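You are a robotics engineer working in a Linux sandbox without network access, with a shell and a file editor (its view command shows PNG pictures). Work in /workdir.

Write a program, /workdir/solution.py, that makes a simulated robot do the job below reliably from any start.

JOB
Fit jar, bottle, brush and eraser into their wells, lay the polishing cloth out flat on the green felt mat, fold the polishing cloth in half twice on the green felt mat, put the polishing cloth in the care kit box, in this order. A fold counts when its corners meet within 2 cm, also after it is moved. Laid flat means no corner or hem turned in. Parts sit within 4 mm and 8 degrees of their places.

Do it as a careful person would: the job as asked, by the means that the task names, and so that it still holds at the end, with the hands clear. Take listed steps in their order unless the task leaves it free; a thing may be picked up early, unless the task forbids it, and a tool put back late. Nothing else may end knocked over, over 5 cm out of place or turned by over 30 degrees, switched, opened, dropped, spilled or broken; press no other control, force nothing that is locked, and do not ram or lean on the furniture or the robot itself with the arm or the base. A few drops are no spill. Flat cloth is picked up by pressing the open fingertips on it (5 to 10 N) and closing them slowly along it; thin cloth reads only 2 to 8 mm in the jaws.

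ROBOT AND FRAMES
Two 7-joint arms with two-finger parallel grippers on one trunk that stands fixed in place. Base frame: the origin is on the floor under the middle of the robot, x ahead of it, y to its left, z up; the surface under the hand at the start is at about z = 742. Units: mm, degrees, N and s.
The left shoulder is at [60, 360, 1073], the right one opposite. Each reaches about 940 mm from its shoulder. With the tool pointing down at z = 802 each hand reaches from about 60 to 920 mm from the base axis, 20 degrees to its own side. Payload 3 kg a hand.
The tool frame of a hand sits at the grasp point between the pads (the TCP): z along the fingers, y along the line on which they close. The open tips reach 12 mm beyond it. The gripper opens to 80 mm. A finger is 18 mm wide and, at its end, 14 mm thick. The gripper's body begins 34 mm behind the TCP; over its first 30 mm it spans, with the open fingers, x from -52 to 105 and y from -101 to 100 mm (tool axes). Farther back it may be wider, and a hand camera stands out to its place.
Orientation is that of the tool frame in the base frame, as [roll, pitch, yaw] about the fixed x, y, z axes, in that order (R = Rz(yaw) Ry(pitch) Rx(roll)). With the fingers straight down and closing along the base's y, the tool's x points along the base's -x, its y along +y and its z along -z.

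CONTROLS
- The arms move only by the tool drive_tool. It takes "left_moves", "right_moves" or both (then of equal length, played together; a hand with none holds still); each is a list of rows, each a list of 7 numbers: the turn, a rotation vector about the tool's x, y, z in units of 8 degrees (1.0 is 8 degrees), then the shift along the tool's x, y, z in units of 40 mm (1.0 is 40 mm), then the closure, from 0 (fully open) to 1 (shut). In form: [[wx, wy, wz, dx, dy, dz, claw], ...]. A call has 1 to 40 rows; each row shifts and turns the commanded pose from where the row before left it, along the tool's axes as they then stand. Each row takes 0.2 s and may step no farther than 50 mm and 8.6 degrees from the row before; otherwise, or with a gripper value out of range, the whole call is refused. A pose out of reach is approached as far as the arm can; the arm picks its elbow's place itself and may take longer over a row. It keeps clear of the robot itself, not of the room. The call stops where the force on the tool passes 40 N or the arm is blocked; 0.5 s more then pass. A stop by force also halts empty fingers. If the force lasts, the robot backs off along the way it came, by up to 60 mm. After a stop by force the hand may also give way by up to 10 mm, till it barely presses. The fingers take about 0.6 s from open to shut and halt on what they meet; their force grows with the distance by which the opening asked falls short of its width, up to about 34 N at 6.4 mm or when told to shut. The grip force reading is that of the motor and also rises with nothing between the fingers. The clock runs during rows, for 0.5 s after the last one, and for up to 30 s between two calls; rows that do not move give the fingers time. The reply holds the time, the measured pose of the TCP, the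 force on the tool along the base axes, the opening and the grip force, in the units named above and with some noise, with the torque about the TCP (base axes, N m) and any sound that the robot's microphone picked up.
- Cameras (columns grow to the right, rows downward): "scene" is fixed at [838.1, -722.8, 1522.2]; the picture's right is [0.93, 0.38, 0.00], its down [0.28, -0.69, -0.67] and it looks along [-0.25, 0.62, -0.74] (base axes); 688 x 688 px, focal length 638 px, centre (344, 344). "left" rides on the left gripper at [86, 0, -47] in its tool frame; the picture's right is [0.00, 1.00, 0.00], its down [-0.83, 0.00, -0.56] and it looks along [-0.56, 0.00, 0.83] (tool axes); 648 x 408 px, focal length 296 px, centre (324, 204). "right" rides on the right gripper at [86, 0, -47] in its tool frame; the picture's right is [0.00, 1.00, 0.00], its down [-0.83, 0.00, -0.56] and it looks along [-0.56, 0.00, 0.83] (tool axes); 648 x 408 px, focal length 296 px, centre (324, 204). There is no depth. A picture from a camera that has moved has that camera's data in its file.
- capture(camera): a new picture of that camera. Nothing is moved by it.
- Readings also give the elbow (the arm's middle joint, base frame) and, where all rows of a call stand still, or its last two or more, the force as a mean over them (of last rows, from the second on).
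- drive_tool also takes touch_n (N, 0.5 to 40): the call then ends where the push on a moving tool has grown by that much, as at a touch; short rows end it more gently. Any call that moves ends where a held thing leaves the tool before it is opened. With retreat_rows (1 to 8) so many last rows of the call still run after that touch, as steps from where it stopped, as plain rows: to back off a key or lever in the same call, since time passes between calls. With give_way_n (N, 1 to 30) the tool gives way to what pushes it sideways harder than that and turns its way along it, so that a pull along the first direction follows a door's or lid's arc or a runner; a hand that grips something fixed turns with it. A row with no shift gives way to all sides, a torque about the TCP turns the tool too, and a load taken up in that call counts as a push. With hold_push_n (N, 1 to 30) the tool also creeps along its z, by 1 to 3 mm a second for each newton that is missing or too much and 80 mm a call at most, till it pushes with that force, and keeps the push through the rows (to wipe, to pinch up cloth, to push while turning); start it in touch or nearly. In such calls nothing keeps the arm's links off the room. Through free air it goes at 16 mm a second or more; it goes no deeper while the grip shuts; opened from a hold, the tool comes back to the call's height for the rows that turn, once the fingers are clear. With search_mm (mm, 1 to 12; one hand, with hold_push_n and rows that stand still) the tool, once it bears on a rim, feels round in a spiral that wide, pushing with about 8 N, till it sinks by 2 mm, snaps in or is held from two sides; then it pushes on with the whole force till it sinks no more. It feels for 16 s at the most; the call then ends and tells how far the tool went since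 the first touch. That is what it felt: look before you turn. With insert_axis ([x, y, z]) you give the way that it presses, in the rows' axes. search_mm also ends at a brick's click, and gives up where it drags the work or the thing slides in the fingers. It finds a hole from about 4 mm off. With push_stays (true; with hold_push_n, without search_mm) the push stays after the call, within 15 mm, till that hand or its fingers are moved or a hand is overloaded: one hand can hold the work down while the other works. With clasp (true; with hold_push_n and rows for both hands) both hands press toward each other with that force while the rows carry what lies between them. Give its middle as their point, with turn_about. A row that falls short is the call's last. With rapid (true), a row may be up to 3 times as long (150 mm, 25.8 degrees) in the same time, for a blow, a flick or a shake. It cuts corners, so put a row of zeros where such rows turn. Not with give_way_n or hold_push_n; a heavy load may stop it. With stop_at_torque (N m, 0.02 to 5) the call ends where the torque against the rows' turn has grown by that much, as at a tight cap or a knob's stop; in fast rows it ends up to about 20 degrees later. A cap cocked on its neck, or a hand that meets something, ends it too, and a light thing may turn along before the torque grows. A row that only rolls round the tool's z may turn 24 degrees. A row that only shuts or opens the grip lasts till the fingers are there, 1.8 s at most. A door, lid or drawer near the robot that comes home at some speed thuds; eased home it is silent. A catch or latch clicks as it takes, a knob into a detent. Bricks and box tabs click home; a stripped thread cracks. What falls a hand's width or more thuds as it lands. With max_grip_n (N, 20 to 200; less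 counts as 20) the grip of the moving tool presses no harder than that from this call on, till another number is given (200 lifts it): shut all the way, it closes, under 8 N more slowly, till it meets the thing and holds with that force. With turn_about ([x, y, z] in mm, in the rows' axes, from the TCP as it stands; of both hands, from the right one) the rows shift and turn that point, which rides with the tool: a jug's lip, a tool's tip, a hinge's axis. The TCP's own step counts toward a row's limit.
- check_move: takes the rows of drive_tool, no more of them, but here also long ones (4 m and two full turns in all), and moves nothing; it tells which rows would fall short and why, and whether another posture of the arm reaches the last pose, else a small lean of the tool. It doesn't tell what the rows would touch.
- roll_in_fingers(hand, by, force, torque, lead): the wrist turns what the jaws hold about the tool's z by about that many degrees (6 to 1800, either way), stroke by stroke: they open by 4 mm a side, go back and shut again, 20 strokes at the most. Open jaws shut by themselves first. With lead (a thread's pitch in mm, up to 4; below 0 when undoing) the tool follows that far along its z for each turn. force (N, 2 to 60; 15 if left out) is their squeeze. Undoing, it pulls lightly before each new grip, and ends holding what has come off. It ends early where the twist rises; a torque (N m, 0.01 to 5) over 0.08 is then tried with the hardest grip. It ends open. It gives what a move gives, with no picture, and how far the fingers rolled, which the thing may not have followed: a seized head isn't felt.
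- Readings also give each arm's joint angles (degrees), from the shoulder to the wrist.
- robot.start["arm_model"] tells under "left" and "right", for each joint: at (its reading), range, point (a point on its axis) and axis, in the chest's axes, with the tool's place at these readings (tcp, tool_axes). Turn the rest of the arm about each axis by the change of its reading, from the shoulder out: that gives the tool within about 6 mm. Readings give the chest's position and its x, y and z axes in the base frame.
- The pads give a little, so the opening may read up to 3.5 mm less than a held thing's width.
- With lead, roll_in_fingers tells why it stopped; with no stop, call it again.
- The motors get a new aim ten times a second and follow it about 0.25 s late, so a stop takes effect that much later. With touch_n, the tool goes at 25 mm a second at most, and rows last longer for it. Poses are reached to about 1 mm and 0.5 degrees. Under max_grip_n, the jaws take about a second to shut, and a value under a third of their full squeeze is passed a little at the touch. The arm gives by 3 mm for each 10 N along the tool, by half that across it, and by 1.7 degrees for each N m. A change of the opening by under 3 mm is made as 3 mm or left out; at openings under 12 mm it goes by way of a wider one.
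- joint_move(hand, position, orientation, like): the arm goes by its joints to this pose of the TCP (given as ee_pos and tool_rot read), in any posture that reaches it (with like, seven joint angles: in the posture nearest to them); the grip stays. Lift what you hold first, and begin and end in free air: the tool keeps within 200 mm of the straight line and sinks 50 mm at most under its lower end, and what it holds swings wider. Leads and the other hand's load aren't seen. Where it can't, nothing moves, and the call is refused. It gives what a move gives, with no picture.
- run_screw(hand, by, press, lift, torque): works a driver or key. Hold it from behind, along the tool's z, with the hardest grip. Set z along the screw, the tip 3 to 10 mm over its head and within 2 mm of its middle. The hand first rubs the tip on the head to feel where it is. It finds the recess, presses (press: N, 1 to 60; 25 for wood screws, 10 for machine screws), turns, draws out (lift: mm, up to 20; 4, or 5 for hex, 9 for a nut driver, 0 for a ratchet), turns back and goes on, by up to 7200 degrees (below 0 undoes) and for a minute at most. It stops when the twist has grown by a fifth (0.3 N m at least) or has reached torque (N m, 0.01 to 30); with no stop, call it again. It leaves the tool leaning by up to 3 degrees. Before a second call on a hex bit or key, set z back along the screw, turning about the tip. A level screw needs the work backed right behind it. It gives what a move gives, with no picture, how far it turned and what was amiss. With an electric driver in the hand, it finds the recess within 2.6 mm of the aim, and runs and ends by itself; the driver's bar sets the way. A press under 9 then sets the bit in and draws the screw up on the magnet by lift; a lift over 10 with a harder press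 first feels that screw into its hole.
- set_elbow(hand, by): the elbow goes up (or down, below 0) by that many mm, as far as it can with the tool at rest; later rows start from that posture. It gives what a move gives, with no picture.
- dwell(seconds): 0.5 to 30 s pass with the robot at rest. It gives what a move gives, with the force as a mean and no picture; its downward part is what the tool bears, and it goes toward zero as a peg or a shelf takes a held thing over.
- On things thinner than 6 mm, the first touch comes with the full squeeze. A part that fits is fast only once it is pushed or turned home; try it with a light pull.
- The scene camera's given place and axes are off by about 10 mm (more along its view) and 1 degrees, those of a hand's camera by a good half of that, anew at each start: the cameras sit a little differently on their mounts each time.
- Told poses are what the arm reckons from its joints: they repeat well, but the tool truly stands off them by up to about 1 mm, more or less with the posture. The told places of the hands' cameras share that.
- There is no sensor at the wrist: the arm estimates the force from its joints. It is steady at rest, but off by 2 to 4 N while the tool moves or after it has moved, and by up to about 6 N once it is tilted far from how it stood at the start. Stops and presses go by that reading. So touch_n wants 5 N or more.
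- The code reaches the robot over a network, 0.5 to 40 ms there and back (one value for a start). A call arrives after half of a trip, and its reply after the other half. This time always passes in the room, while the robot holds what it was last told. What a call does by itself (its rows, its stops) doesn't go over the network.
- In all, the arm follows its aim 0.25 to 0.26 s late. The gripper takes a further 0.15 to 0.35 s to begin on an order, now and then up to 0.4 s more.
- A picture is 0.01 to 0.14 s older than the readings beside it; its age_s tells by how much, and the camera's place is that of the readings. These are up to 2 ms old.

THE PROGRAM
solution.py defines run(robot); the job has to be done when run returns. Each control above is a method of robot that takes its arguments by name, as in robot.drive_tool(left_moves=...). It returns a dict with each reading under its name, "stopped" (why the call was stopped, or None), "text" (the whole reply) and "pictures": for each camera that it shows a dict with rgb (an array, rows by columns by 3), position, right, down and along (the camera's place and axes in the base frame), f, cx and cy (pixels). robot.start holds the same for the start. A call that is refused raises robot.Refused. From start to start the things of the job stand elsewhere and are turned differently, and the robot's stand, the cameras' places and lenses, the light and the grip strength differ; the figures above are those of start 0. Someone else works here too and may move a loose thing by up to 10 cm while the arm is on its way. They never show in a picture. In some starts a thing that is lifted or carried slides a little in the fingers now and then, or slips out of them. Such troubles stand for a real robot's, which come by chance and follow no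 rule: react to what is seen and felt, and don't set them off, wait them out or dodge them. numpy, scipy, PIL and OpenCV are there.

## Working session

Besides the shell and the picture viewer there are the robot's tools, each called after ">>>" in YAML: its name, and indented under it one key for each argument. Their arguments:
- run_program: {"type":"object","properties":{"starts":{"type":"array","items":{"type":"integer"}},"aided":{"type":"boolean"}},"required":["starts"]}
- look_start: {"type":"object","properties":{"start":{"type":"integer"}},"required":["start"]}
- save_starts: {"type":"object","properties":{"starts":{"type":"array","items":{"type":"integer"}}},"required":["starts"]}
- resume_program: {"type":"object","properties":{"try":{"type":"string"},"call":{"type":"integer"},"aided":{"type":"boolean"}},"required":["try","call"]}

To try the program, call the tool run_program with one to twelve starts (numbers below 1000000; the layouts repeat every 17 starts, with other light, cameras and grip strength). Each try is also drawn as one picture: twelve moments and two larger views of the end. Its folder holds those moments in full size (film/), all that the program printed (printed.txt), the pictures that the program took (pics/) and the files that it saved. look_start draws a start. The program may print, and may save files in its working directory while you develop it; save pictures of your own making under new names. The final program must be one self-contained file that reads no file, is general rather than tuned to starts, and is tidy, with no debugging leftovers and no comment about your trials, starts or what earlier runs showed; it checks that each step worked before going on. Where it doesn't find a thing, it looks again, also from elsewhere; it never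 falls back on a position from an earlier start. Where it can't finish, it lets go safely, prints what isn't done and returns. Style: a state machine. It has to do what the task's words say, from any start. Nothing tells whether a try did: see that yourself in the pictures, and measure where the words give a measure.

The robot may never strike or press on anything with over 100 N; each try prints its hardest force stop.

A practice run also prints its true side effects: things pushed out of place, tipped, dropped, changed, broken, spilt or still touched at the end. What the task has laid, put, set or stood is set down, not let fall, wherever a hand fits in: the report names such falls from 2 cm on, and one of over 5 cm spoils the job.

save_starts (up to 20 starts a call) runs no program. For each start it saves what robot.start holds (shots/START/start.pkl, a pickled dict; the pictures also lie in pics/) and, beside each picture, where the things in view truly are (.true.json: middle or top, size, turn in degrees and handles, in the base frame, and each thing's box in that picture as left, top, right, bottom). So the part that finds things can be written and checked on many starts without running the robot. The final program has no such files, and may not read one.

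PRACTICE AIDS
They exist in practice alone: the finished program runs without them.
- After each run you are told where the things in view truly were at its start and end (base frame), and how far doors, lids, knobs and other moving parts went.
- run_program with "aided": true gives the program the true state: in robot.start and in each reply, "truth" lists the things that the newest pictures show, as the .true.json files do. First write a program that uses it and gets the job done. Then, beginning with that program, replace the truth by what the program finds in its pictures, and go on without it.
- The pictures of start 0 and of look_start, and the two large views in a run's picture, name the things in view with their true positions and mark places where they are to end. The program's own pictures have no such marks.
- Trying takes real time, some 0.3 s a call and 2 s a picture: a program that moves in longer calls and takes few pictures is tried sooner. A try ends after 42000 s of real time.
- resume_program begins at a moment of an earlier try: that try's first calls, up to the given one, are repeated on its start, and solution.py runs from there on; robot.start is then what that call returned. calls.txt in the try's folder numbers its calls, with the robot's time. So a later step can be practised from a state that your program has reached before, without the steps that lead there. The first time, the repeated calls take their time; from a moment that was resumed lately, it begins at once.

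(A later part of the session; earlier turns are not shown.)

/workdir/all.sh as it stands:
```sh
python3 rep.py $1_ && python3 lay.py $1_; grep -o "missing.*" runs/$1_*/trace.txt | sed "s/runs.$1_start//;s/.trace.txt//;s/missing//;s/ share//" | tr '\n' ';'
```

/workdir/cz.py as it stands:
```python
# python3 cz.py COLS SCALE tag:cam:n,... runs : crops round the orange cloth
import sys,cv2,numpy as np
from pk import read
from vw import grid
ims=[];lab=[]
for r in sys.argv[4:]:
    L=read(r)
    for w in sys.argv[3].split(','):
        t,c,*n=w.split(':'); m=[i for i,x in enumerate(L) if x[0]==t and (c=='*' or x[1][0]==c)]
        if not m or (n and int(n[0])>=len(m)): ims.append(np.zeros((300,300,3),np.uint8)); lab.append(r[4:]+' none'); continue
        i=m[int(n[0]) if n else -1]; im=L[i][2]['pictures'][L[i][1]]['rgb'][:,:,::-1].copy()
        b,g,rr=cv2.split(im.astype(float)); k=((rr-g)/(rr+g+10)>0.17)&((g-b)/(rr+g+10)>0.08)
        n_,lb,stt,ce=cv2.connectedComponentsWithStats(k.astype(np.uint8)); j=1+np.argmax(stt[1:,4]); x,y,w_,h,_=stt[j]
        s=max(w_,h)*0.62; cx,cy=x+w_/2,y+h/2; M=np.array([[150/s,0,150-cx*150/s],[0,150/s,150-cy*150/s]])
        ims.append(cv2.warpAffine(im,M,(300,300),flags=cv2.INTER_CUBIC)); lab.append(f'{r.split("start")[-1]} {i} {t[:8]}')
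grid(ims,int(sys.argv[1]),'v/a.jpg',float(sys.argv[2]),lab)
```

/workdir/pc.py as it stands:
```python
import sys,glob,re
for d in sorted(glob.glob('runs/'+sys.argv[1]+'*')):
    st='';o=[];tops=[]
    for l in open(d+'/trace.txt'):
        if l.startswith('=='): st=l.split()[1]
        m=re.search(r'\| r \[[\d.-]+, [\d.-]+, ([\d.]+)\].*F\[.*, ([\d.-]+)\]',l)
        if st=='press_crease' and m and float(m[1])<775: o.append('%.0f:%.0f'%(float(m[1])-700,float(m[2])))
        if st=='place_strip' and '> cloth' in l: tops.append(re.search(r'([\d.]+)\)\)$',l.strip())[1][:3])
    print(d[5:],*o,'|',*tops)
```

>>> run_program:
  starts: [380,381,382,383,384,395,396,398,399,400,401,412]
  aided: true

```text
start 380: the program ran to its end; ended at 470 s after 318 calls; force stops 1, the hardest at 40 N; side effects: none; picture: runs/148_start380/film.png
truly, at the start (base frame, mm): shoe cream jar middle [612.0, 60.0, 763.0], turned 175.0 degrees; sole wash bottle middle [605.0, -69.0, 788.0], turned 27.0 degrees; polish brush middle [724.0, -10.0, 760.0], turned 103.0 degrees; suede eraser middle [579.0, -191.0, 758.0], turned 137.0 degrees; polishing cloth middle [695.0, 201.0, 753.0], its own corners [[602.0, 300.0, 744.0], [516.0, 198.0, 743.0], [795.0, 133.0, 743.0], [871.0, 219.0, 750.0]], 39% lying open; green felt mat top [710.0, -65.0, 742.0], turned 90.0 degrees; care kit box top [616.0, -370.0, 746.0], turned -90.0 degrees; care kit box middle [655.0, -370.0, 755.0], turned -90.0 degrees
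truly, at the end (base frame, mm): shoe cream jar middle [757.0, -304.0, 771.0], turned 176.0 degrees; sole wash bottle middle [758.0, -361.0, 796.0], turned 27.0 degrees; polish brush middle [774.0, -428.0, 768.0], turned 90.0 degrees; suede eraser middle [736.0, -428.0, 766.0], turned -90.0 degrees; polishing cloth middle [595.0, -342.0, 751.0], its own corners [[526.0, -271.0, 747.0], [525.0, -276.0, 765.0], [516.0, -280.0, 747.0], [528.0, -277.0, 749.0]], 27% lying open; green felt mat top [710.0, -65.0, 742.0], turned 90.0 degrees; care kit box top [616.0, -370.0, 746.0], turned -90.0 degrees; number one cube middle [580.0, 490.0, 754.0], turned -96.0 degrees; dune style block middle [580.0, 580.0, 754.0], turned -90.0 degrees; harbour style block middle [642.0, 495.0, 754.0], turned -87.0 degrees; number zero cube middle [642.0, 580.0, 754.0], turned -82.0 degrees; care kit box middle [655.0, -370.0, 755.0], turned -90.0 degrees; meadow style block middle [704.0, 580.0, 754.0], turned -88.0 degrees; sale header middle [780.0, 510.0, 781.0], turned -90.0 degrees; header rack middle [780.0, 510.0, 750.0], turned -90.0 degrees
smooth_cloth smooth_cloth centre_cloth fold_once press_crease fold_twice fold_twice square_packet take_packet stow_packet check_packet jog_packet check_packet check_parts Done.

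start 381: the program ran to its end; ended at 782 s after 544 calls; force stops 2, the hardest at 48 N; side effects: none; picture: runs/148_start381/film.png
truly, at the start (base frame, mm): shoe cream jar middle [579.0, 15.0, 763.0], turned 118.0 degrees; sole wash bottle middle [666.0, -115.0, 788.0], turned -130.0 degrees; polish brush middle [592.0, -186.0, 760.0], turned 101.0 degrees; suede eraser middle [764.0, -23.0, 758.0], turned 144.0 degrees; polishing cloth middle [734.0, 223.0, 753.0], its own corners [[631.0, 314.0, 744.0], [555.0, 206.0, 743.0], [839.0, 164.0, 743.0], [907.0, 258.0, 749.0]], 39% lying open; green felt mat top [710.0, -65.0, 742.0], turned 90.0 degrees; care kit box top [616.0, -370.0, 746.0], turned -90.0 degrees; care kit box middle [655.0, -370.0, 755.0], turned -90.0 degrees
truly, at the end (base frame, mm): shoe cream jar middle [757.0, -303.0, 771.0], turned 110.0 degrees; sole wash bottle middle [758.0, -361.0, 796.0], turned -130.0 degrees; polish brush middle [772.0, -428.0, 768.0], turned 90.0 degrees; suede eraser middle [734.0, -427.0, 766.0], turned 90.0 degrees; polishing cloth middle [700.0, 159.0, 744.0], its own corners [[726.0, 328.0, 743.0], [808.0, 32.0, 743.0], [810.0, 34.0, 744.0], [722.0, 329.0, 745.0]], 52% lying open; green felt mat top [710.0, -65.0, 742.0], turned 90.0 degrees; care kit box top [616.0, -370.0, 746.0], turned -90.0 degrees; number one cube middle [580.0, 490.0, 754.0], turned -96.0 degrees; dune style block middle [580.0, 580.0, 754.0], turned -90.0 degrees; harbour style block middle [642.0, 495.0, 754.0], turned -87.0 degrees; number zero cube middle [642.0, 580.0, 754.0], turned -82.0 degrees; care kit box middle [655.0, -370.0, 755.0], turned -90.0 degrees; meadow style block middle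 [704.0, 580.0, 754.0], turned -88.0 degrees; sale header middle [780.0, 510.0, 781.0], turned -90.0 degrees; header rack middle [780.0, 510.0, 750.0], turned -90.0 degrees
inspect_part smooth_cloth smooth_cloth centre_cloth fold_once press_crease fold_twice fold_twice fold_twice fold_twice fold_twice fold_twice fold_twice fold_twice smooth_cloth smooth_cloth smooth_cloth smooth_cloth smooth_cloth smooth_cloth smooth_cloth smooth_cloth smooth_cloth smooth_cloth Stopped: study_cloth does not succeed.
Not done: lay the cloth flat, fold it once, fold it a second time, put it in the box.

start 382: the program ran to its end; ended at 433 s after 297 calls; force stops 0; side effects: none; picture: runs/148_start382/film.png
truly, at the start (base frame, mm): shoe cream jar middle [708.0, 9.0, 763.0], turned -91.0 degrees; sole wash bottle middle [650.0, 120.0, 788.0], turned -131.0 degrees; polish brush middle [580.0, 39.0, 760.0], turned 120.0 degrees; suede eraser middle [791.0, -45.0, 758.0], turned 76.0 degrees; polishing cloth middle [785.0, 337.0, 753.0], its own corners [[663.0, 399.0, 744.0], [617.0, 274.0, 743.0], [902.0, 307.0, 743.0], [945.0, 411.0, 750.0]], 39% lying open; green felt mat top [760.0, 35.0, 742.0], turned 90.0 degrees; care kit box top [666.0, -270.0, 746.0], turned -90.0 degrees; care kit box middle [705.0, -270.0, 755.0], turned -90.0 degrees
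truly, at the end (base frame, mm): shoe cream jar middle [807.0, -204.0, 771.0], turned -91.0 degrees; sole wash bottle middle [808.0, -261.0, 796.0], turned -131.0 degrees; polish brush middle [822.0, -328.0, 768.0], turned 90.0 degrees; suede eraser middle [785.0, -328.0, 766.0], turned 90.0 degrees; polishing cloth middle [639.0, -243.0, 750.0], its own corners [[571.0, -171.0, 747.0], [573.0, -174.0, 757.0], [568.0, -171.0, 750.0], [567.0, -171.0, 749.0]], 27% lying open; green felt mat top [760.0, 35.0, 742.0], turned 90.0 degrees; care kit box top [666.0, -270.0, 746.0], turned -90.0 degrees; number one cube middle [630.0, 590.0, 754.0], turned -96.0 degrees; harbour style block middle [692.0, 595.0, 754.0], turned -87.0 degrees; dune style block middle [630.0, 680.0, 754.0], turned -90.0 degrees; care kit box middle [705.0, -270.0, 755.0], turned -90.0 degrees; number zero cube middle [692.0, 680.0, 754.0], turned -82.0 degrees
smooth_cloth smooth_cloth centre_cloth fold_once press_crease fold_twice square_packet take_packet stow_packet check_packet jog_packet check_packet check_parts Done.

start 383: the program ran to its end; ended at 623 s after 443 calls; force stops 0; side effects: none; picture: runs/148_start383/film.png
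truly, at the start (base frame, mm): shoe cream jar middle [517.0, 17.0, 763.0], turned 84.0 degrees; sole wash bottle middle [618.0, -121.0, 788.0], turned 137.0 degrees; polish brush middle [494.0, -106.0, 760.0], turned -112.0 degrees; suede eraser middle [749.0, -63.0, 758.0], turned -33.0 degrees; polishing cloth middle [725.0, 167.0, 753.0], its own corners [[631.0, 265.0, 744.0], [546.0, 163.0, 743.0], [826.0, 99.0, 743.0], [900.0, 189.0, 748.0]], 39% lying open; green felt mat top [710.0, -115.0, 742.0], turned 90.0 degrees; care kit box top [616.0, -420.0, 746.0], turned -90.0 degrees; care kit box middle [655.0, -420.0, 755.0], turned -90.0 degrees; harbour style block middle [642.0, 445.0, 754.0], turned -87.0 degrees; number one cube middle [580.0, 440.0, 754.0], turned -96.0 degrees; sale header middle [780.0, 460.0, 781.0], turned -90.0 degrees; header rack middle [780.0, 460.0, 750.0], turned -90.0 degrees; number zero cube middle [642.0, 530.0, 754.0], turned -82.0 degrees; meadow style block middle [704.0, 530.0, 754.0], turned -88.0 degrees; dune style block middle [580.0, 530.0, 754.0], turned -90.0 degrees
truly, at the end (base frame, mm): shoe cream jar middle [758.0, -355.0, 771.0], turned 92.0 degrees; sole wash bottle middle [758.0, -412.0, 796.0], turned 138.0 degrees; polish brush middle [775.0, -477.0, 768.0], turned -90.0 degrees; suede eraser middle [735.0, -478.0, 766.0], turned -90.0 degrees; polishing cloth middle [592.0, -391.0, 751.0], its own corners [[521.0, -321.0, 747.0], [523.0, -321.0, 757.0], [517.0, -321.0, 758.0], [519.0, -325.0, 749.0]], 27% lying open; green felt mat top [710.0, -115.0, 742.0], turned 90.0 degrees; care kit box top [617.0, -420.0, 746.0], turned -90.0 degrees; number one cube middle [580.0, 440.0, 754.0], turned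 -96.0 degrees; dune style block middle [580.0, 530.0, 754.0], turned -90.0 degrees; harbour style block middle [642.0, 445.0, 754.0], turned -87.0 degrees; number zero cube middle [642.0, 530.0, 754.0], turned -82.0 degrees; care kit box middle [656.0, -420.0, 755.0], turned -90.0 degrees; meadow style block middle [704.0, 530.0, 754.0], turned -88.0 degrees; sale header middle [780.0, 460.0, 781.0], turned -90.0 degrees; header rack middle [780.0, 460.0, 750.0], turned -90.0 degrees
inspect_part stand_part inspect_part inspect_part inspect_part smooth_cloth smooth_cloth centre_cloth fold_once press_crease fold_twice fold_twice square_packet take_packet stow_packet check_packet jog_packet check_packet check_parts Done.

start 384: the program ran to its end; ended at 478 s after 338 calls; force stops 1, the hardest at 52 N; side effects: none; picture: runs/148_start384/film.png
truly, at the start (base frame, mm): shoe cream jar middle [737.0, -102.0, 763.0], turned 55.0 degrees; sole wash bottle middle [649.0, -152.0, 788.0], turned -33.0 degrees; polish brush middle [583.0, -143.0, 760.0], turned -86.0 degrees; suede eraser middle [587.0, -61.0, 758.0], turned -165.0 degrees; polishing cloth middle [727.0, 243.0, 753.0], its own corners [[623.0, 332.0, 744.0], [550.0, 220.0, 743.0], [834.0, 187.0, 743.0], [899.0, 280.0, 749.0]], 39% lying open; green felt mat top [710.0, -15.0, 742.0], turned 90.0 degrees; care kit box top [616.0, -320.0, 746.0], turned -90.0 degrees; care kit box middle [655.0, -320.0, 755.0], turned -90.0 degrees
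truly, at the end (base frame, mm): shoe cream jar middle [757.0, -254.0, 771.0], turned 55.0 degrees; sole wash bottle middle [757.0, -312.0, 796.0], turned -34.0 degrees; polish brush middle [773.0, -379.0, 768.0], turned -90.0 degrees; suede eraser middle [735.0, -378.0, 766.0], turned 90.0 degrees; polishing cloth middle [590.0, -293.0, 751.0], its own corners [[516.0, -221.0, 747.0], [523.0, -221.0, 756.0], [516.0, -225.0, 751.0], [516.0, -225.0, 749.0]], 25% lying open; green felt mat top [710.0, -15.0, 742.0], turned 90.0 degrees; care kit box top [616.0, -320.0, 746.0], turned -90.0 degrees; number one cube middle [580.0, 540.0, 754.0], turned -96.0 degrees; harbour style block middle [642.0, 545.0, 754.0], turned -87.0 degrees; dune style block middle [580.0, 630.0, 754.0], turned -90.0 degrees; care kit box middle [655.0, -320.0, 755.0], turned -90.0 degrees; number zero cube middle [642.0, 630.0, 754.0], turned -82.0 degrees; meadow style block middle [704.0, 630.0, 754.0], turned -88.0 degrees; sale header middle [780.0, 560.0, 781.0], turned -90.0 degrees
smooth_cloth smooth_cloth centre_cloth fold_once press_crease fold_twice fold_twice square_packet take_packet stow_packet check_packet jog_packet check_packet check_parts Done.

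start 395: the program ran to its end; ended at 549 s after 371 calls; force stops 0; side effects: none; picture: runs/148_start395/film.png
truly, at the start (base frame, mm): shoe cream jar middle [574.0, 50.0, 763.0], turned 173.0 degrees; sole wash bottle middle [753.0, 34.0, 788.0], turned 107.0 degrees; polish brush middle [727.0, -106.0, 760.0], turned 113.0 degrees; suede eraser middle [575.0, -182.0, 758.0], turned 45.0 degrees; polishing cloth middle [705.0, 216.0, 753.0], its own corners [[593.0, 294.0, 744.0], [530.0, 177.0, 743.0], [818.0, 170.0, 743.0], [873.0, 269.0, 750.0]], 38% lying open; green felt mat top [710.0, -65.0, 742.0], turned 90.0 degrees; care kit box top [616.0, -370.0, 746.0], turned -90.0 degrees; care kit box middle [655.0, -370.0, 755.0], turned -90.0 degrees; number one cube middle [580.0, 490.0, 754.0], turned -96.0 degrees; harbour style block middle [642.0, 495.0, 754.0], turned -87.0 degrees; sale header middle [780.0, 510.0, 781.0], turned -90.0 degrees; header rack middle [780.0, 510.0, 750.0], turned -90.0 degrees; number zero cube middle [642.0, 580.0, 754.0], turned -82.0 degrees; dune style block middle [580.0, 580.0, 754.0], turned -90.0 degrees; meadow style block middle [704.0, 580.0, 754.0], turned -88.0 degrees
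truly, at the end (base frame, mm): shoe cream jar middle [757.0, -304.0, 771.0], turned 173.0 degrees; sole wash bottle middle [758.0, -361.0, 796.0], turned 107.0 degrees; polish brush middle [773.0, -428.0, 768.0], turned 90.0 degrees; suede eraser middle [736.0, -428.0, 766.0], turned 90.0 degrees; polishing cloth middle [593.0, -341.0, 751.0], its own corners [[521.0, -271.0, 747.0], [534.0, -283.0, 759.0], [516.0, -280.0, 761.0], [533.0, -271.0, 749.0]], 27% lying open; green felt mat top [710.0, -65.0, 742.0], turned 90.0 degrees; care kit box top [616.0, -370.0, 746.0], turned -90.0 degrees; harbour style block middle [642.0, 495.0, 754.0], turned -87.0 degrees; care kit box middle [655.0, -370.0, 755.0], turned -90.0 degrees
smooth_cloth smooth_cloth centre_cloth fold_once press_crease fold_twice fold_twice fold_twice fold_twice square_packet take_packet stow_packet check_packet jog_packet check_packet check_parts Done.

start 396: the program ran to its end; ended at 426 s after 307 calls; force stops 2, the hardest at 49 N; side effects: none; picture: runs/148_start396/film.png
truly, at the start (base frame, mm): shoe cream jar middle [588.0, 87.0, 763.0], turned 40.0 degrees; sole wash bottle middle [768.0, -9.0, 788.0], turned -25.0 degrees; polish brush middle [497.0, -53.0, 760.0], turned 88.0 degrees; suede eraser middle [638.0, 172.0, 758.0], turned -173.0 degrees; polishing cloth middle [704.0, 322.0, 753.0], its own corners [[604.0, 415.0, 744.0], [526.0, 306.0, 743.0], [809.0, 261.0, 743.0], [877.0, 353.0, 747.0]], 39% lying open; green felt mat top [710.0, 35.0, 742.0], turned 90.0 degrees; care kit box top [616.0, -270.0, 746.0], turned -90.0 degrees; care kit box middle [655.0, -270.0, 755.0], turned -90.0 degrees; number one cube middle [580.0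, 590.0, 754.0], turned -96.0 degrees; harbour style block middle [642.0, 595.0, 754.0], turned -87.0 degrees
truly, at the end (base frame, mm): shoe cream jar middle [758.0, -204.0, 771.0], turned 40.0 degrees; sole wash bottle middle [758.0, -261.0, 796.0], turned -25.0 degrees; polish brush middle [775.0, -327.0, 768.0], turned 90.0 degrees; suede eraser middle [735.0, -327.0, 766.0], turned 90.0 degrees; polishing cloth middle [588.0, -242.0, 751.0], its own corners [[516.0, -175.0, 747.0], [519.0, -171.0, 757.0], [516.0, -178.0, 750.0], [516.0, -182.0, 749.0]], 26% lying open; green felt mat top [710.0, 35.0, 742.0], turned 90.0 degrees; care kit box top [616.0, -270.0, 746.0], turned -90.0 degrees; care kit box middle [655.0, -270.0, 755.0], turned -90.0 degrees
smooth_cloth smooth_cloth centre_cloth fold_once press_crease fold_twice square_packet take_packet stow_packet check_packet jog_packet check_packet check_parts Done.

start 398: the program ran to its end; ended at 554 s after 388 calls; force stops 0; side effects: none; picture: runs/148_start398/film.png
truly, at the start (base frame, mm): shoe cream jar middle [579.0, 15.0, 763.0], turned 118.0 degrees; sole wash bottle middle [666.0, -115.0, 788.0], turned -130.0 degrees; polish brush middle [592.0, -186.0, 760.0], turned 101.0 degrees; suede eraser middle [764.0, -23.0, 758.0], turned 144.0 degrees; polishing cloth middle [734.0, 223.0, 753.0], its own corners [[631.0, 314.0, 744.0], [555.0, 206.0, 743.0], [839.0, 164.0, 743.0], [907.0, 258.0, 749.0]], 39% lying open; green felt mat top [710.0, -65.0, 742.0], turned 90.0 degrees; care kit box top [616.0, -370.0, 746.0], turned -90.0 degrees; care kit box middle [655.0, -370.0, 755.0], turned -90.0 degrees; number one cube middle [580.0, 490.0, 754.0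], turned -96.0 degrees; harbour style block middle [642.0, 495.0, 754.0], turned -87.0 degrees
truly, at the end (base frame, mm): shoe cream jar middle [757.0, -304.0, 771.0], turned 103.0 degrees; sole wash bottle middle [758.0, -361.0, 796.0], turned -130.0 degrees; polish brush middle [773.0, -428.0, 768.0], turned 90.0 degrees; suede eraser middle [735.0, -428.0, 766.0], turned 90.0 degrees; polishing cloth middle [588.0, -342.0, 751.0], its own corners [[516.0, -274.0, 747.0], [517.0, -271.0, 755.0], [516.0, -275.0, 750.0], [516.0, -277.0, 749.0]], 26% lying open; green felt mat top [710.0, -65.0, 742.0], turned 90.0 degrees; care kit box top [616.0, -370.0, 746.0], turned -90.0 degrees; number one cube middle [580.0, 490.0, 754.0], turned -96.0 degrees; dune style block middle [580.0, 580.0, 754.0], turned -90.0 degrees; harbour style block middle [642.0, 495.0, 754.0], turned -87.0 degrees; number zero cube middle [642.0, 580.0, 754.0], turned -82.0 degrees; care kit box middle [655.0, -370.0, 755.0], turned -90.0 degrees; meadow style block middle [704.0, 580.0, 754.0], turned -88.0 degrees; sale header middle [780.0, 510.0, 781.0], turned -90.0 degrees; header rack middle [780.0, 510.0, 750.0], turned -90.0 degrees
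inspect_part inspect_part inspect_part smooth_cloth smooth_cloth centre_cloth fold_once press_crease fold_twice fold_twice square_packet take_packet stow_packet check_packet jog_packet check_packet check_parts Done.

start 399: the program ran to its end; ended at 656 s after 453 calls; force stops 0; side effects: none; picture: runs/148_start399/film.png
truly, at the start (base frame, mm): shoe cream jar middle [708.0, 9.0, 763.0], turned -91.0 degrees; sole wash bottle middle [650.0, 121.0, 788.0], turned -131.0 degrees; polish brush middle [580.0, 39.0, 760.0], turned 120.0 degrees; suede eraser middle [791.0, -45.0, 758.0], turned 76.0 degrees; polishing cloth middle [785.0, 337.0, 753.0], its own corners [[663.0, 399.0, 744.0], [617.0, 274.0, 743.0], [902.0, 307.0, 743.0], [945.0, 412.0, 750.0]], 39% lying open; green felt mat top [760.0, 35.0, 742.0], turned 90.0 degrees; care kit box top [666.0, -270.0, 746.0], turned -90.0 degrees; care kit box middle [705.0, -270.0, 755.0], turned -90.0 degrees; number one cube middle [630.0, 590.0, 754.0], turned -96.0 degrees; harbour style block middle [692.0, 595.0, 754.0], turned -87.0 degrees
truly, at the end (base frame, mm): shoe cream jar middle [808.0, -204.0, 771.0], turned -156.0 degrees; sole wash bottle middle [808.0, -262.0, 796.0], turned -131.0 degrees; polish brush middle [823.0, -327.0, 768.0], turned 90.0 degrees; suede eraser middle [786.0, -328.0, 766.0], turned 90.0 degrees; polishing cloth middle [725.0, 50.0, 744.0], its own corners [[792.0, 208.0, 743.0], [801.0, -98.0, 743.0], [793.0, -104.0, 743.0], [794.0, 204.0, 746.0]], 54% lying open; green felt mat top [760.0, 35.0, 742.0], turned 90.0 degrees; care kit box top [666.0, -270.0, 746.0], turned -90.0 degrees; number one cube middle [630.0, 590.0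, 754.0], turned -96.0 degrees; harbour style block middle [692.0, 595.0, 754.0], turned -87.0 degrees; care kit box middle [705.0, -270.0, 755.0], turned -90.0 degrees
inspect_part smooth_cloth smooth_cloth centre_cloth fold_once press_crease fold_twice fold_twice fold_twice fold_twice fold_twice smooth_cloth smooth_cloth smooth_cloth smooth_cloth smooth_cloth smooth_cloth smooth_cloth smooth_cloth smooth_cloth smooth_cloth Stopped: study_cloth does not succeed.
Not done: lay the cloth flat, fold it once, fold it a second time, put it in the box.

start 400: the program ran to its end; ended at 450 s after 312 calls; force stops 0; side effects: none; picture: runs/148_start400/film.png
truly, at the start (base frame, mm): shoe cream jar middle [517.0, 16.0, 763.0], turned 84.0 degrees; sole wash bottle middle [618.0, -121.0, 788.0], turned 137.0 degrees; polish brush middle [494.0, -106.0, 760.0], turned -112.0 degrees; suede eraser middle [749.0, -63.0, 758.0], turned -34.0 degrees; polishing cloth middle [725.0, 167.0, 753.0], its own corners [[631.0, 264.0, 744.0], [546.0, 163.0, 743.0], [826.0, 99.0, 743.0], [900.0, 189.0, 748.0]], 39% lying open; green felt mat top [710.0, -115.0, 742.0], turned 90.0 degrees; care kit box top [616.0, -420.0, 746.0], turned -90.0 degrees; care kit box middle [655.0, -420.0, 755.0], turned -90.0 degrees; number one cube middle [580.0, 440.0, 754.0], turned -96.0 degrees
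truly, at the end (base frame, mm): shoe cream jar middle [758.0, -354.0, 771.0], turned 84.0 degrees; sole wash bottle middle [757.0, -413.0, 796.0], turned 137.0 degrees; polish brush middle [773.0, -477.0, 768.0], turned -90.0 degrees; suede eraser middle [735.0, -478.0, 766.0], turned -90.0 degrees; polishing cloth middle [593.0, -393.0, 751.0], its own corners [[522.0, -321.0, 747.0], [520.0, -321.0, 757.0], [516.0, -321.0, 750.0], [528.0, -328.0, 749.0]], 26% lying open; green felt mat top [710.0, -115.0, 742.0], turned 90.0 degrees; care kit box top [616.0, -420.0, 746.0], turned -90.0 degrees; number one cube middle [580.0, 440.0, 754.0], turned -96.0 degrees; dune style block middle [580.0, 530.0, 754.0], turned -90.0 degrees; harbour style block middle [642.0, 445.0, 754.0], turned -87.0 degrees; number zero cube middle [642.0, 530.0, 754.0], turned -82.0 degrees; care kit box middle [655.0, -420.0, 755.0], turned -90.0 degrees; meadow style block middle [704.0, 530.0, 754.0], turned -88.0 degrees; sale header middle [780.0, 460.0, 781.0], turned -90.0 degrees; header rack middle [780.0, 460.0, 750.0], turned -90.0 degrees
smooth_cloth smooth_cloth centre_cloth fold_once press_crease fold_twice fold_twice square_packet take_packet stow_packet check_packet jog_packet check_packet check_parts Done.

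start 401: the program ran to its end; ended at 445 s after 313 calls; force stops 1, the hardest at 52 N; side effects: none; picture: runs/148_start401/film.png
truly, at the start (base frame, mm): shoe cream jar middle [737.0, -102.0, 763.0], turned 55.0 degrees; sole wash bottle middle [649.0, -152.0, 788.0], turned -33.0 degrees; polish brush middle [583.0, -143.0, 760.0], turned -86.0 degrees; suede eraser middle [587.0, -61.0, 758.0], turned -165.0 degrees; polishing cloth middle [727.0, 243.0, 753.0], its own corners [[623.0, 332.0, 744.0], [550.0, 220.0, 743.0], [834.0, 187.0, 743.0], [899.0, 280.0, 749.0]], 39% lying open; green felt mat top [710.0, -15.0, 742.0], turned 90.0 degrees; care kit box top [616.0, -320.0, 746.0], turned -90.0 degrees; care kit box middle [655.0, -320.0, 755.0], turned -90.0 degrees
truly, at the end (base frame, mm): shoe cream jar middle [758.0, -254.0, 771.0], turned 142.0 degrees; sole wash bottle middle [757.0, -313.0, 796.0], turned -34.0 degrees; polish brush middle [774.0, -379.0, 768.0], turned -90.0 degrees; suede eraser middle [736.0, -378.0, 766.0], turned 90.0 degrees; polishing cloth middle [589.0, -292.0, 750.0], its own corners [[517.0, -221.0, 747.0], [520.0, -221.0, 754.0], [517.0, -221.0, 750.0], [516.0, -223.0, 749.0]], 27% lying open; green felt mat top [710.0, -15.0, 742.0], turned 90.0 degrees; care kit box top [616.0, -320.0, 746.0], turned -90.0 degrees; number one cube middle [580.0, 540.0, 754.0], turned -96.0 degrees; harbour style block middle [642.0, 545.0, 754.0], turned -87.0 degrees; dune style block middle [580.0, 630.0, 754.0], turned -90.0 degrees; care kit box middle [655.0, -320.0, 755.0], turned -90.0 degrees; number zero cube middle [642.0, 630.0, 754.0], turned -82.0 degrees; meadow style block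 middle [704.0, 630.0, 754.0], turned -88.0 degrees; sale header middle [780.0, 560.0, 781.0], turned -90.0 degrees
inspect_part smooth_cloth smooth_cloth centre_cloth fold_once press_crease fold_twice square_packet take_packet stow_packet check_packet jog_packet check_packet check_parts Done.

start 412: the program ran to its end; ended at 431 s after 300 calls; force stops 0; side effects: none; picture: runs/148_start412/film.png
truly, at the start (base frame, mm): shoe cream jar middle [574.0, 50.0, 763.0], turned 173.0 degrees; sole wash bottle middle [753.0, 34.0, 788.0], turned 107.0 degrees; polish brush middle [727.0, -106.0, 760.0], turned 113.0 degrees; suede eraser middle [575.0, -182.0, 758.0], turned 45.0 degrees; polishing cloth middle [705.0, 216.0, 753.0], its own corners [[593.0, 294.0, 744.0], [530.0, 177.0, 743.0], [818.0, 170.0, 743.0], [873.0, 269.0, 750.0]], 38% lying open; green felt mat top [710.0, -65.0, 742.0], turned 90.0 degrees; care kit box top [616.0, -370.0, 746.0], turned -90.0 degrees; care kit box middle [655.0, -370.0, 755.0], turned -90.0 degrees; number one cube middle [580.0, 490.0, 754.0], turned -96.0 degrees; harbour style block middle [642.0, 495.0, 754.0], turned -87.0 degrees
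truly, at the end (base frame, mm): shoe cream jar middle [757.0, -304.0, 771.0], turned 173.0 degrees; sole wash bottle middle [758.0, -361.0, 796.0], turned 108.0 degrees; polish brush middle [773.0, -428.0, 768.0], turned 90.0 degrees; suede eraser middle [735.0, -427.0, 766.0], turned 90.0 degrees; polishing cloth middle [589.0, -343.0, 750.0], its own corners [[516.0, -271.0, 747.0], [520.0, -275.0, 755.0], [516.0, -277.0, 755.0], [516.0, -271.0, 749.0]], 28% lying open; green felt mat top [710.0, -65.0, 742.0], turned 90.0 degrees; care kit box top [616.0, -370.0, 746.0], turned -90.0 degrees; number one cube middle [580.0, 490.0, 754.0], turned -96.0 degrees; dune style block middle [580.0, 580.0, 754.0], turned -90.0 degrees; harbour style block middle [642.0, 495.0, 754.0], turned -87.0 degrees; number zero cube middle [642.0, 580.0, 754.0], turned -82.0 degrees; care kit box middle [655.0, -370.0, 755.0], turned -90.0 degrees; meadow style block middle [704.0, 580.0, 754.0], turned -88.0 degrees; sale header middle [780.0, 510.0, 781.0], turned -90.0 degrees; header rack middle [780.0, 510.0, 750.0], turned -90.0 degrees
smooth_cloth smooth_cloth centre_cloth fold_once press_crease fold_twice square_packet take_packet stow_packet check_packet jog_packet check_packet check_parts Done.
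```

```bash
cd /workdir; sh all.sh 148; echo; python3 pc.py 148_; python3 cz.py 6 0.8 'place_packet:*:0' $(cd runs; ls -d 148_*)
```

```text
380 469s t4 i4 | sm2 ce F1 press_crease F22 tp jog | f1 7/5 4/8 | 8.4/1.9 7.0/4.1 | pp30 tp31 ck24 ck20 | tp#293  
381 782s t5 i4 insp | sm2 ce F1 press_crease F28 sm10 | f1 7/3 3/20 | 6.3/3.0 7.8/3.0 3.0/3.3 3.0/3.7 3.0/3.7 3.0/3.3 3.0/3.0 15.5/3.3 | study_cloth306 study_cloth304 study_cloth303 study_cloth308 study_cloth308 study_cloth308 study_cloth307 study_cloth305 study_cloth308 | F2#261 F2#282 study_cloth does not succeed. 
382 433s t4 i4 | sm2 ce F1 press_crease F2 tp jog | f1 9/5 8/7 | 5.9/3.4 | pp16 tp15 ck24 ck10 |  
383 622s t8 i11 insp stand insp insp insp | sm2 ce F1 press_crease F22 tp jog | f1 4/3 3/4 | 6.1/2.4 6.8/5.1 | pp12 tp21 ck11 ck11 |  
384 477s t4 i8 | sm2 ce F1 press_crease F22 tp jog | f1 10/5 8/6 | 9.2/1.9 5.2/4.2 | pp12 tp12 ck15 ck11 | F2#232  
395 549s t4 i4 | sm2 ce F1 press_crease F24 tp jog | f1 7/3 4/18 | 6.0/1.9 0.0/4.6 2.9/4.6 4.8/4.3 | pp29 tp25 ck29 ck22 |  
396 425s t4 i8 | sm2 ce F1 press_crease F2 tp jog | f1 10/5 7/7 | 5.7/3.6 | pp12 tp15 ck16 ck13 | F2#221 F2#223  
398 553s t7 i4 insp insp insp | sm2 ce F1 press_crease F22 tp jog | f1 9/4 5/5 | 5.7/1.9 7.0/3.2 | pp12 tp12 ck15 ck8 |  
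399 655s t5 i4 insp | sm2 ce F1 press_crease F25 sm10 | f1 8/4 8/8 | 6.2/2.6 4.7/2.7 3.1/3.2 4.0/3.4 3.8/3.4 | study_cloth310 study_cloth312 study_cloth313 study_cloth310 study_cloth312 study_cloth313 study_cloth309 study_cloth311 study_cloth311 | study_cloth does not succeed. 
400 449s t4 i4 | sm2 ce F1 press_crease F22 tp jog | f1 4/4 3/6 | 5.3/2.6 5.0/4.0 | pp17 tp14 ck15 ck13 |  
401 444s t5 i4 insp | sm2 ce F1 press_crease F2 tp jog | f1 8/6 6/9 | 8.3/7.0 | pp11 tp8 ck13 ck7 | F2#225  
412 431s t4 i5 | sm2 ce F1 press_crease F2 tp jog | f1 8/3 4/5 | 6.0/3.4 | pp12 tp13 ck21 ck10 |  
148 380    -3, -3  18, 15  -9,  9 | -13,  4   5, 19 -10,  6 |  -6,  3   1, 13  -3,  4 | 31 24 20
148 382    -2,  4  -3,  3  -8,  5 |  -9,  5 -15,  6 -21,  4 |   3,  3   2,  2  -4,  1 | 15 24 10
148 383    -2, -1  -1, -1  -1,  3 |  -8,  4  -3,  3  -5, -4 |  -1,  4   3,  3  -1, -1 | 21 11 11
148 384    -1, -1  -1,  2  -3, -1 | -11,  6 -11,  4 -13, -4 |  -3,  3  -3,  3  -5, -5 | 12 15 11
148 395    -4, -4  -5, 13 -16,  1 | -13, -8  -8, 16 -27, -1 |  -8, -8  -3, 10 -18, -1 | 25 29 22
148 396     2,  2   3,  1   4, -1 |  -8,  6  -7,  3  -8, -8 |  -5,  5  -2,  2   1, -5 | 15 16 13
148 398    -1,  1   1,  1   3,  3 |  -8,  4  -6,  1  -8, -8 |  -2,  2  -1,  1   1, -3 | 12 15 8
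148 400     0,  1  11,  5   3,  0 | -13,  1   1,  4  -3, -1 |  -9,  1   4,  4   1,  1 | 14 15 13
148 401    -1,  2   0,  1  -1,  1 |  -9,  5  -8,  2 -11,  0 |  -1,  2   0,  0  -2, -2 | 8 13 7
148 412    -2,  2  -5,  6  -7,  4 |  -9,  4 -15,  6 -19,  2 |   0,  0  -4,  4  -6,  0 | 13 21 10
median     -2,  1   0,  2  -2,  2 |  -9,  4  -7,  4 -11, -1 |  -2,  2   0,  3  -2, -1 |
sd          2,  2   7,  5   6,  3 |   2,  4   6,  6   7,  4 |   4,  4   3,  4   5,  3 |
380: 15.5 0.281;382: 8.1 0.270;383: 13.0 0.269;384: 14.3 0.269;395: 15.6 0.279;396: 10.8 0.261;398: 9.4 0.257;400: 10.8 0.274;401: 8.1 0.268;412: 8.1 0.268;
148_start380 60:2 56:8 60:2 56:8 59:2 56:9 60:2 56:7 | 763 755 765
148_start381 58:1 56:8 59:2 56:9 58:0 56:7 58:2 56:9 | 762 762 754 763 763 773 764 767 767 765 770 769
148_start382 60:0 56:4 60:1 56:7 59:-1 56:6 60:0 56:5 | 762 762 754
148_start383 58:-1 56:6 58:-2 57:5 58:-1 56:7 58:-1 56:9 | 762 754 763
148_start384 60:-1 56:4 60:-1 56:5 60:0 56:4 60:-1 56:3 | 762 754 775
148_start395 60:0 56:4 60:0 56:5 60:0 56:6 60:0 56:6 | 762 755 755 763 770 773
148_start396 61:1 56:5 60:1 56:6 60:1 56:6 61:2 56:6 | 762 754
148_start398 58:2 56:10 58:1 56:9 58:-1 56:7 57:1 56:10 | 762 754 767 761
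148_start399 60:-2 57:4 59:-0 57:5 59:-2 57:4 59:-2 57:3 | 762 762 754 763 770 771 766 767
148_start400 60:0 57:6 60:1 58:7 60:1 57:8 60:-0 57:8 | 762 755 766
148_start401 62:1 57:4 61:1 57:4 61:1 56:6 62:1 57:4 | 762 755
148_start412 58:0 57:7 58:-1 57:9 59:0 57:11 58:0 57:9 | 762 754
```

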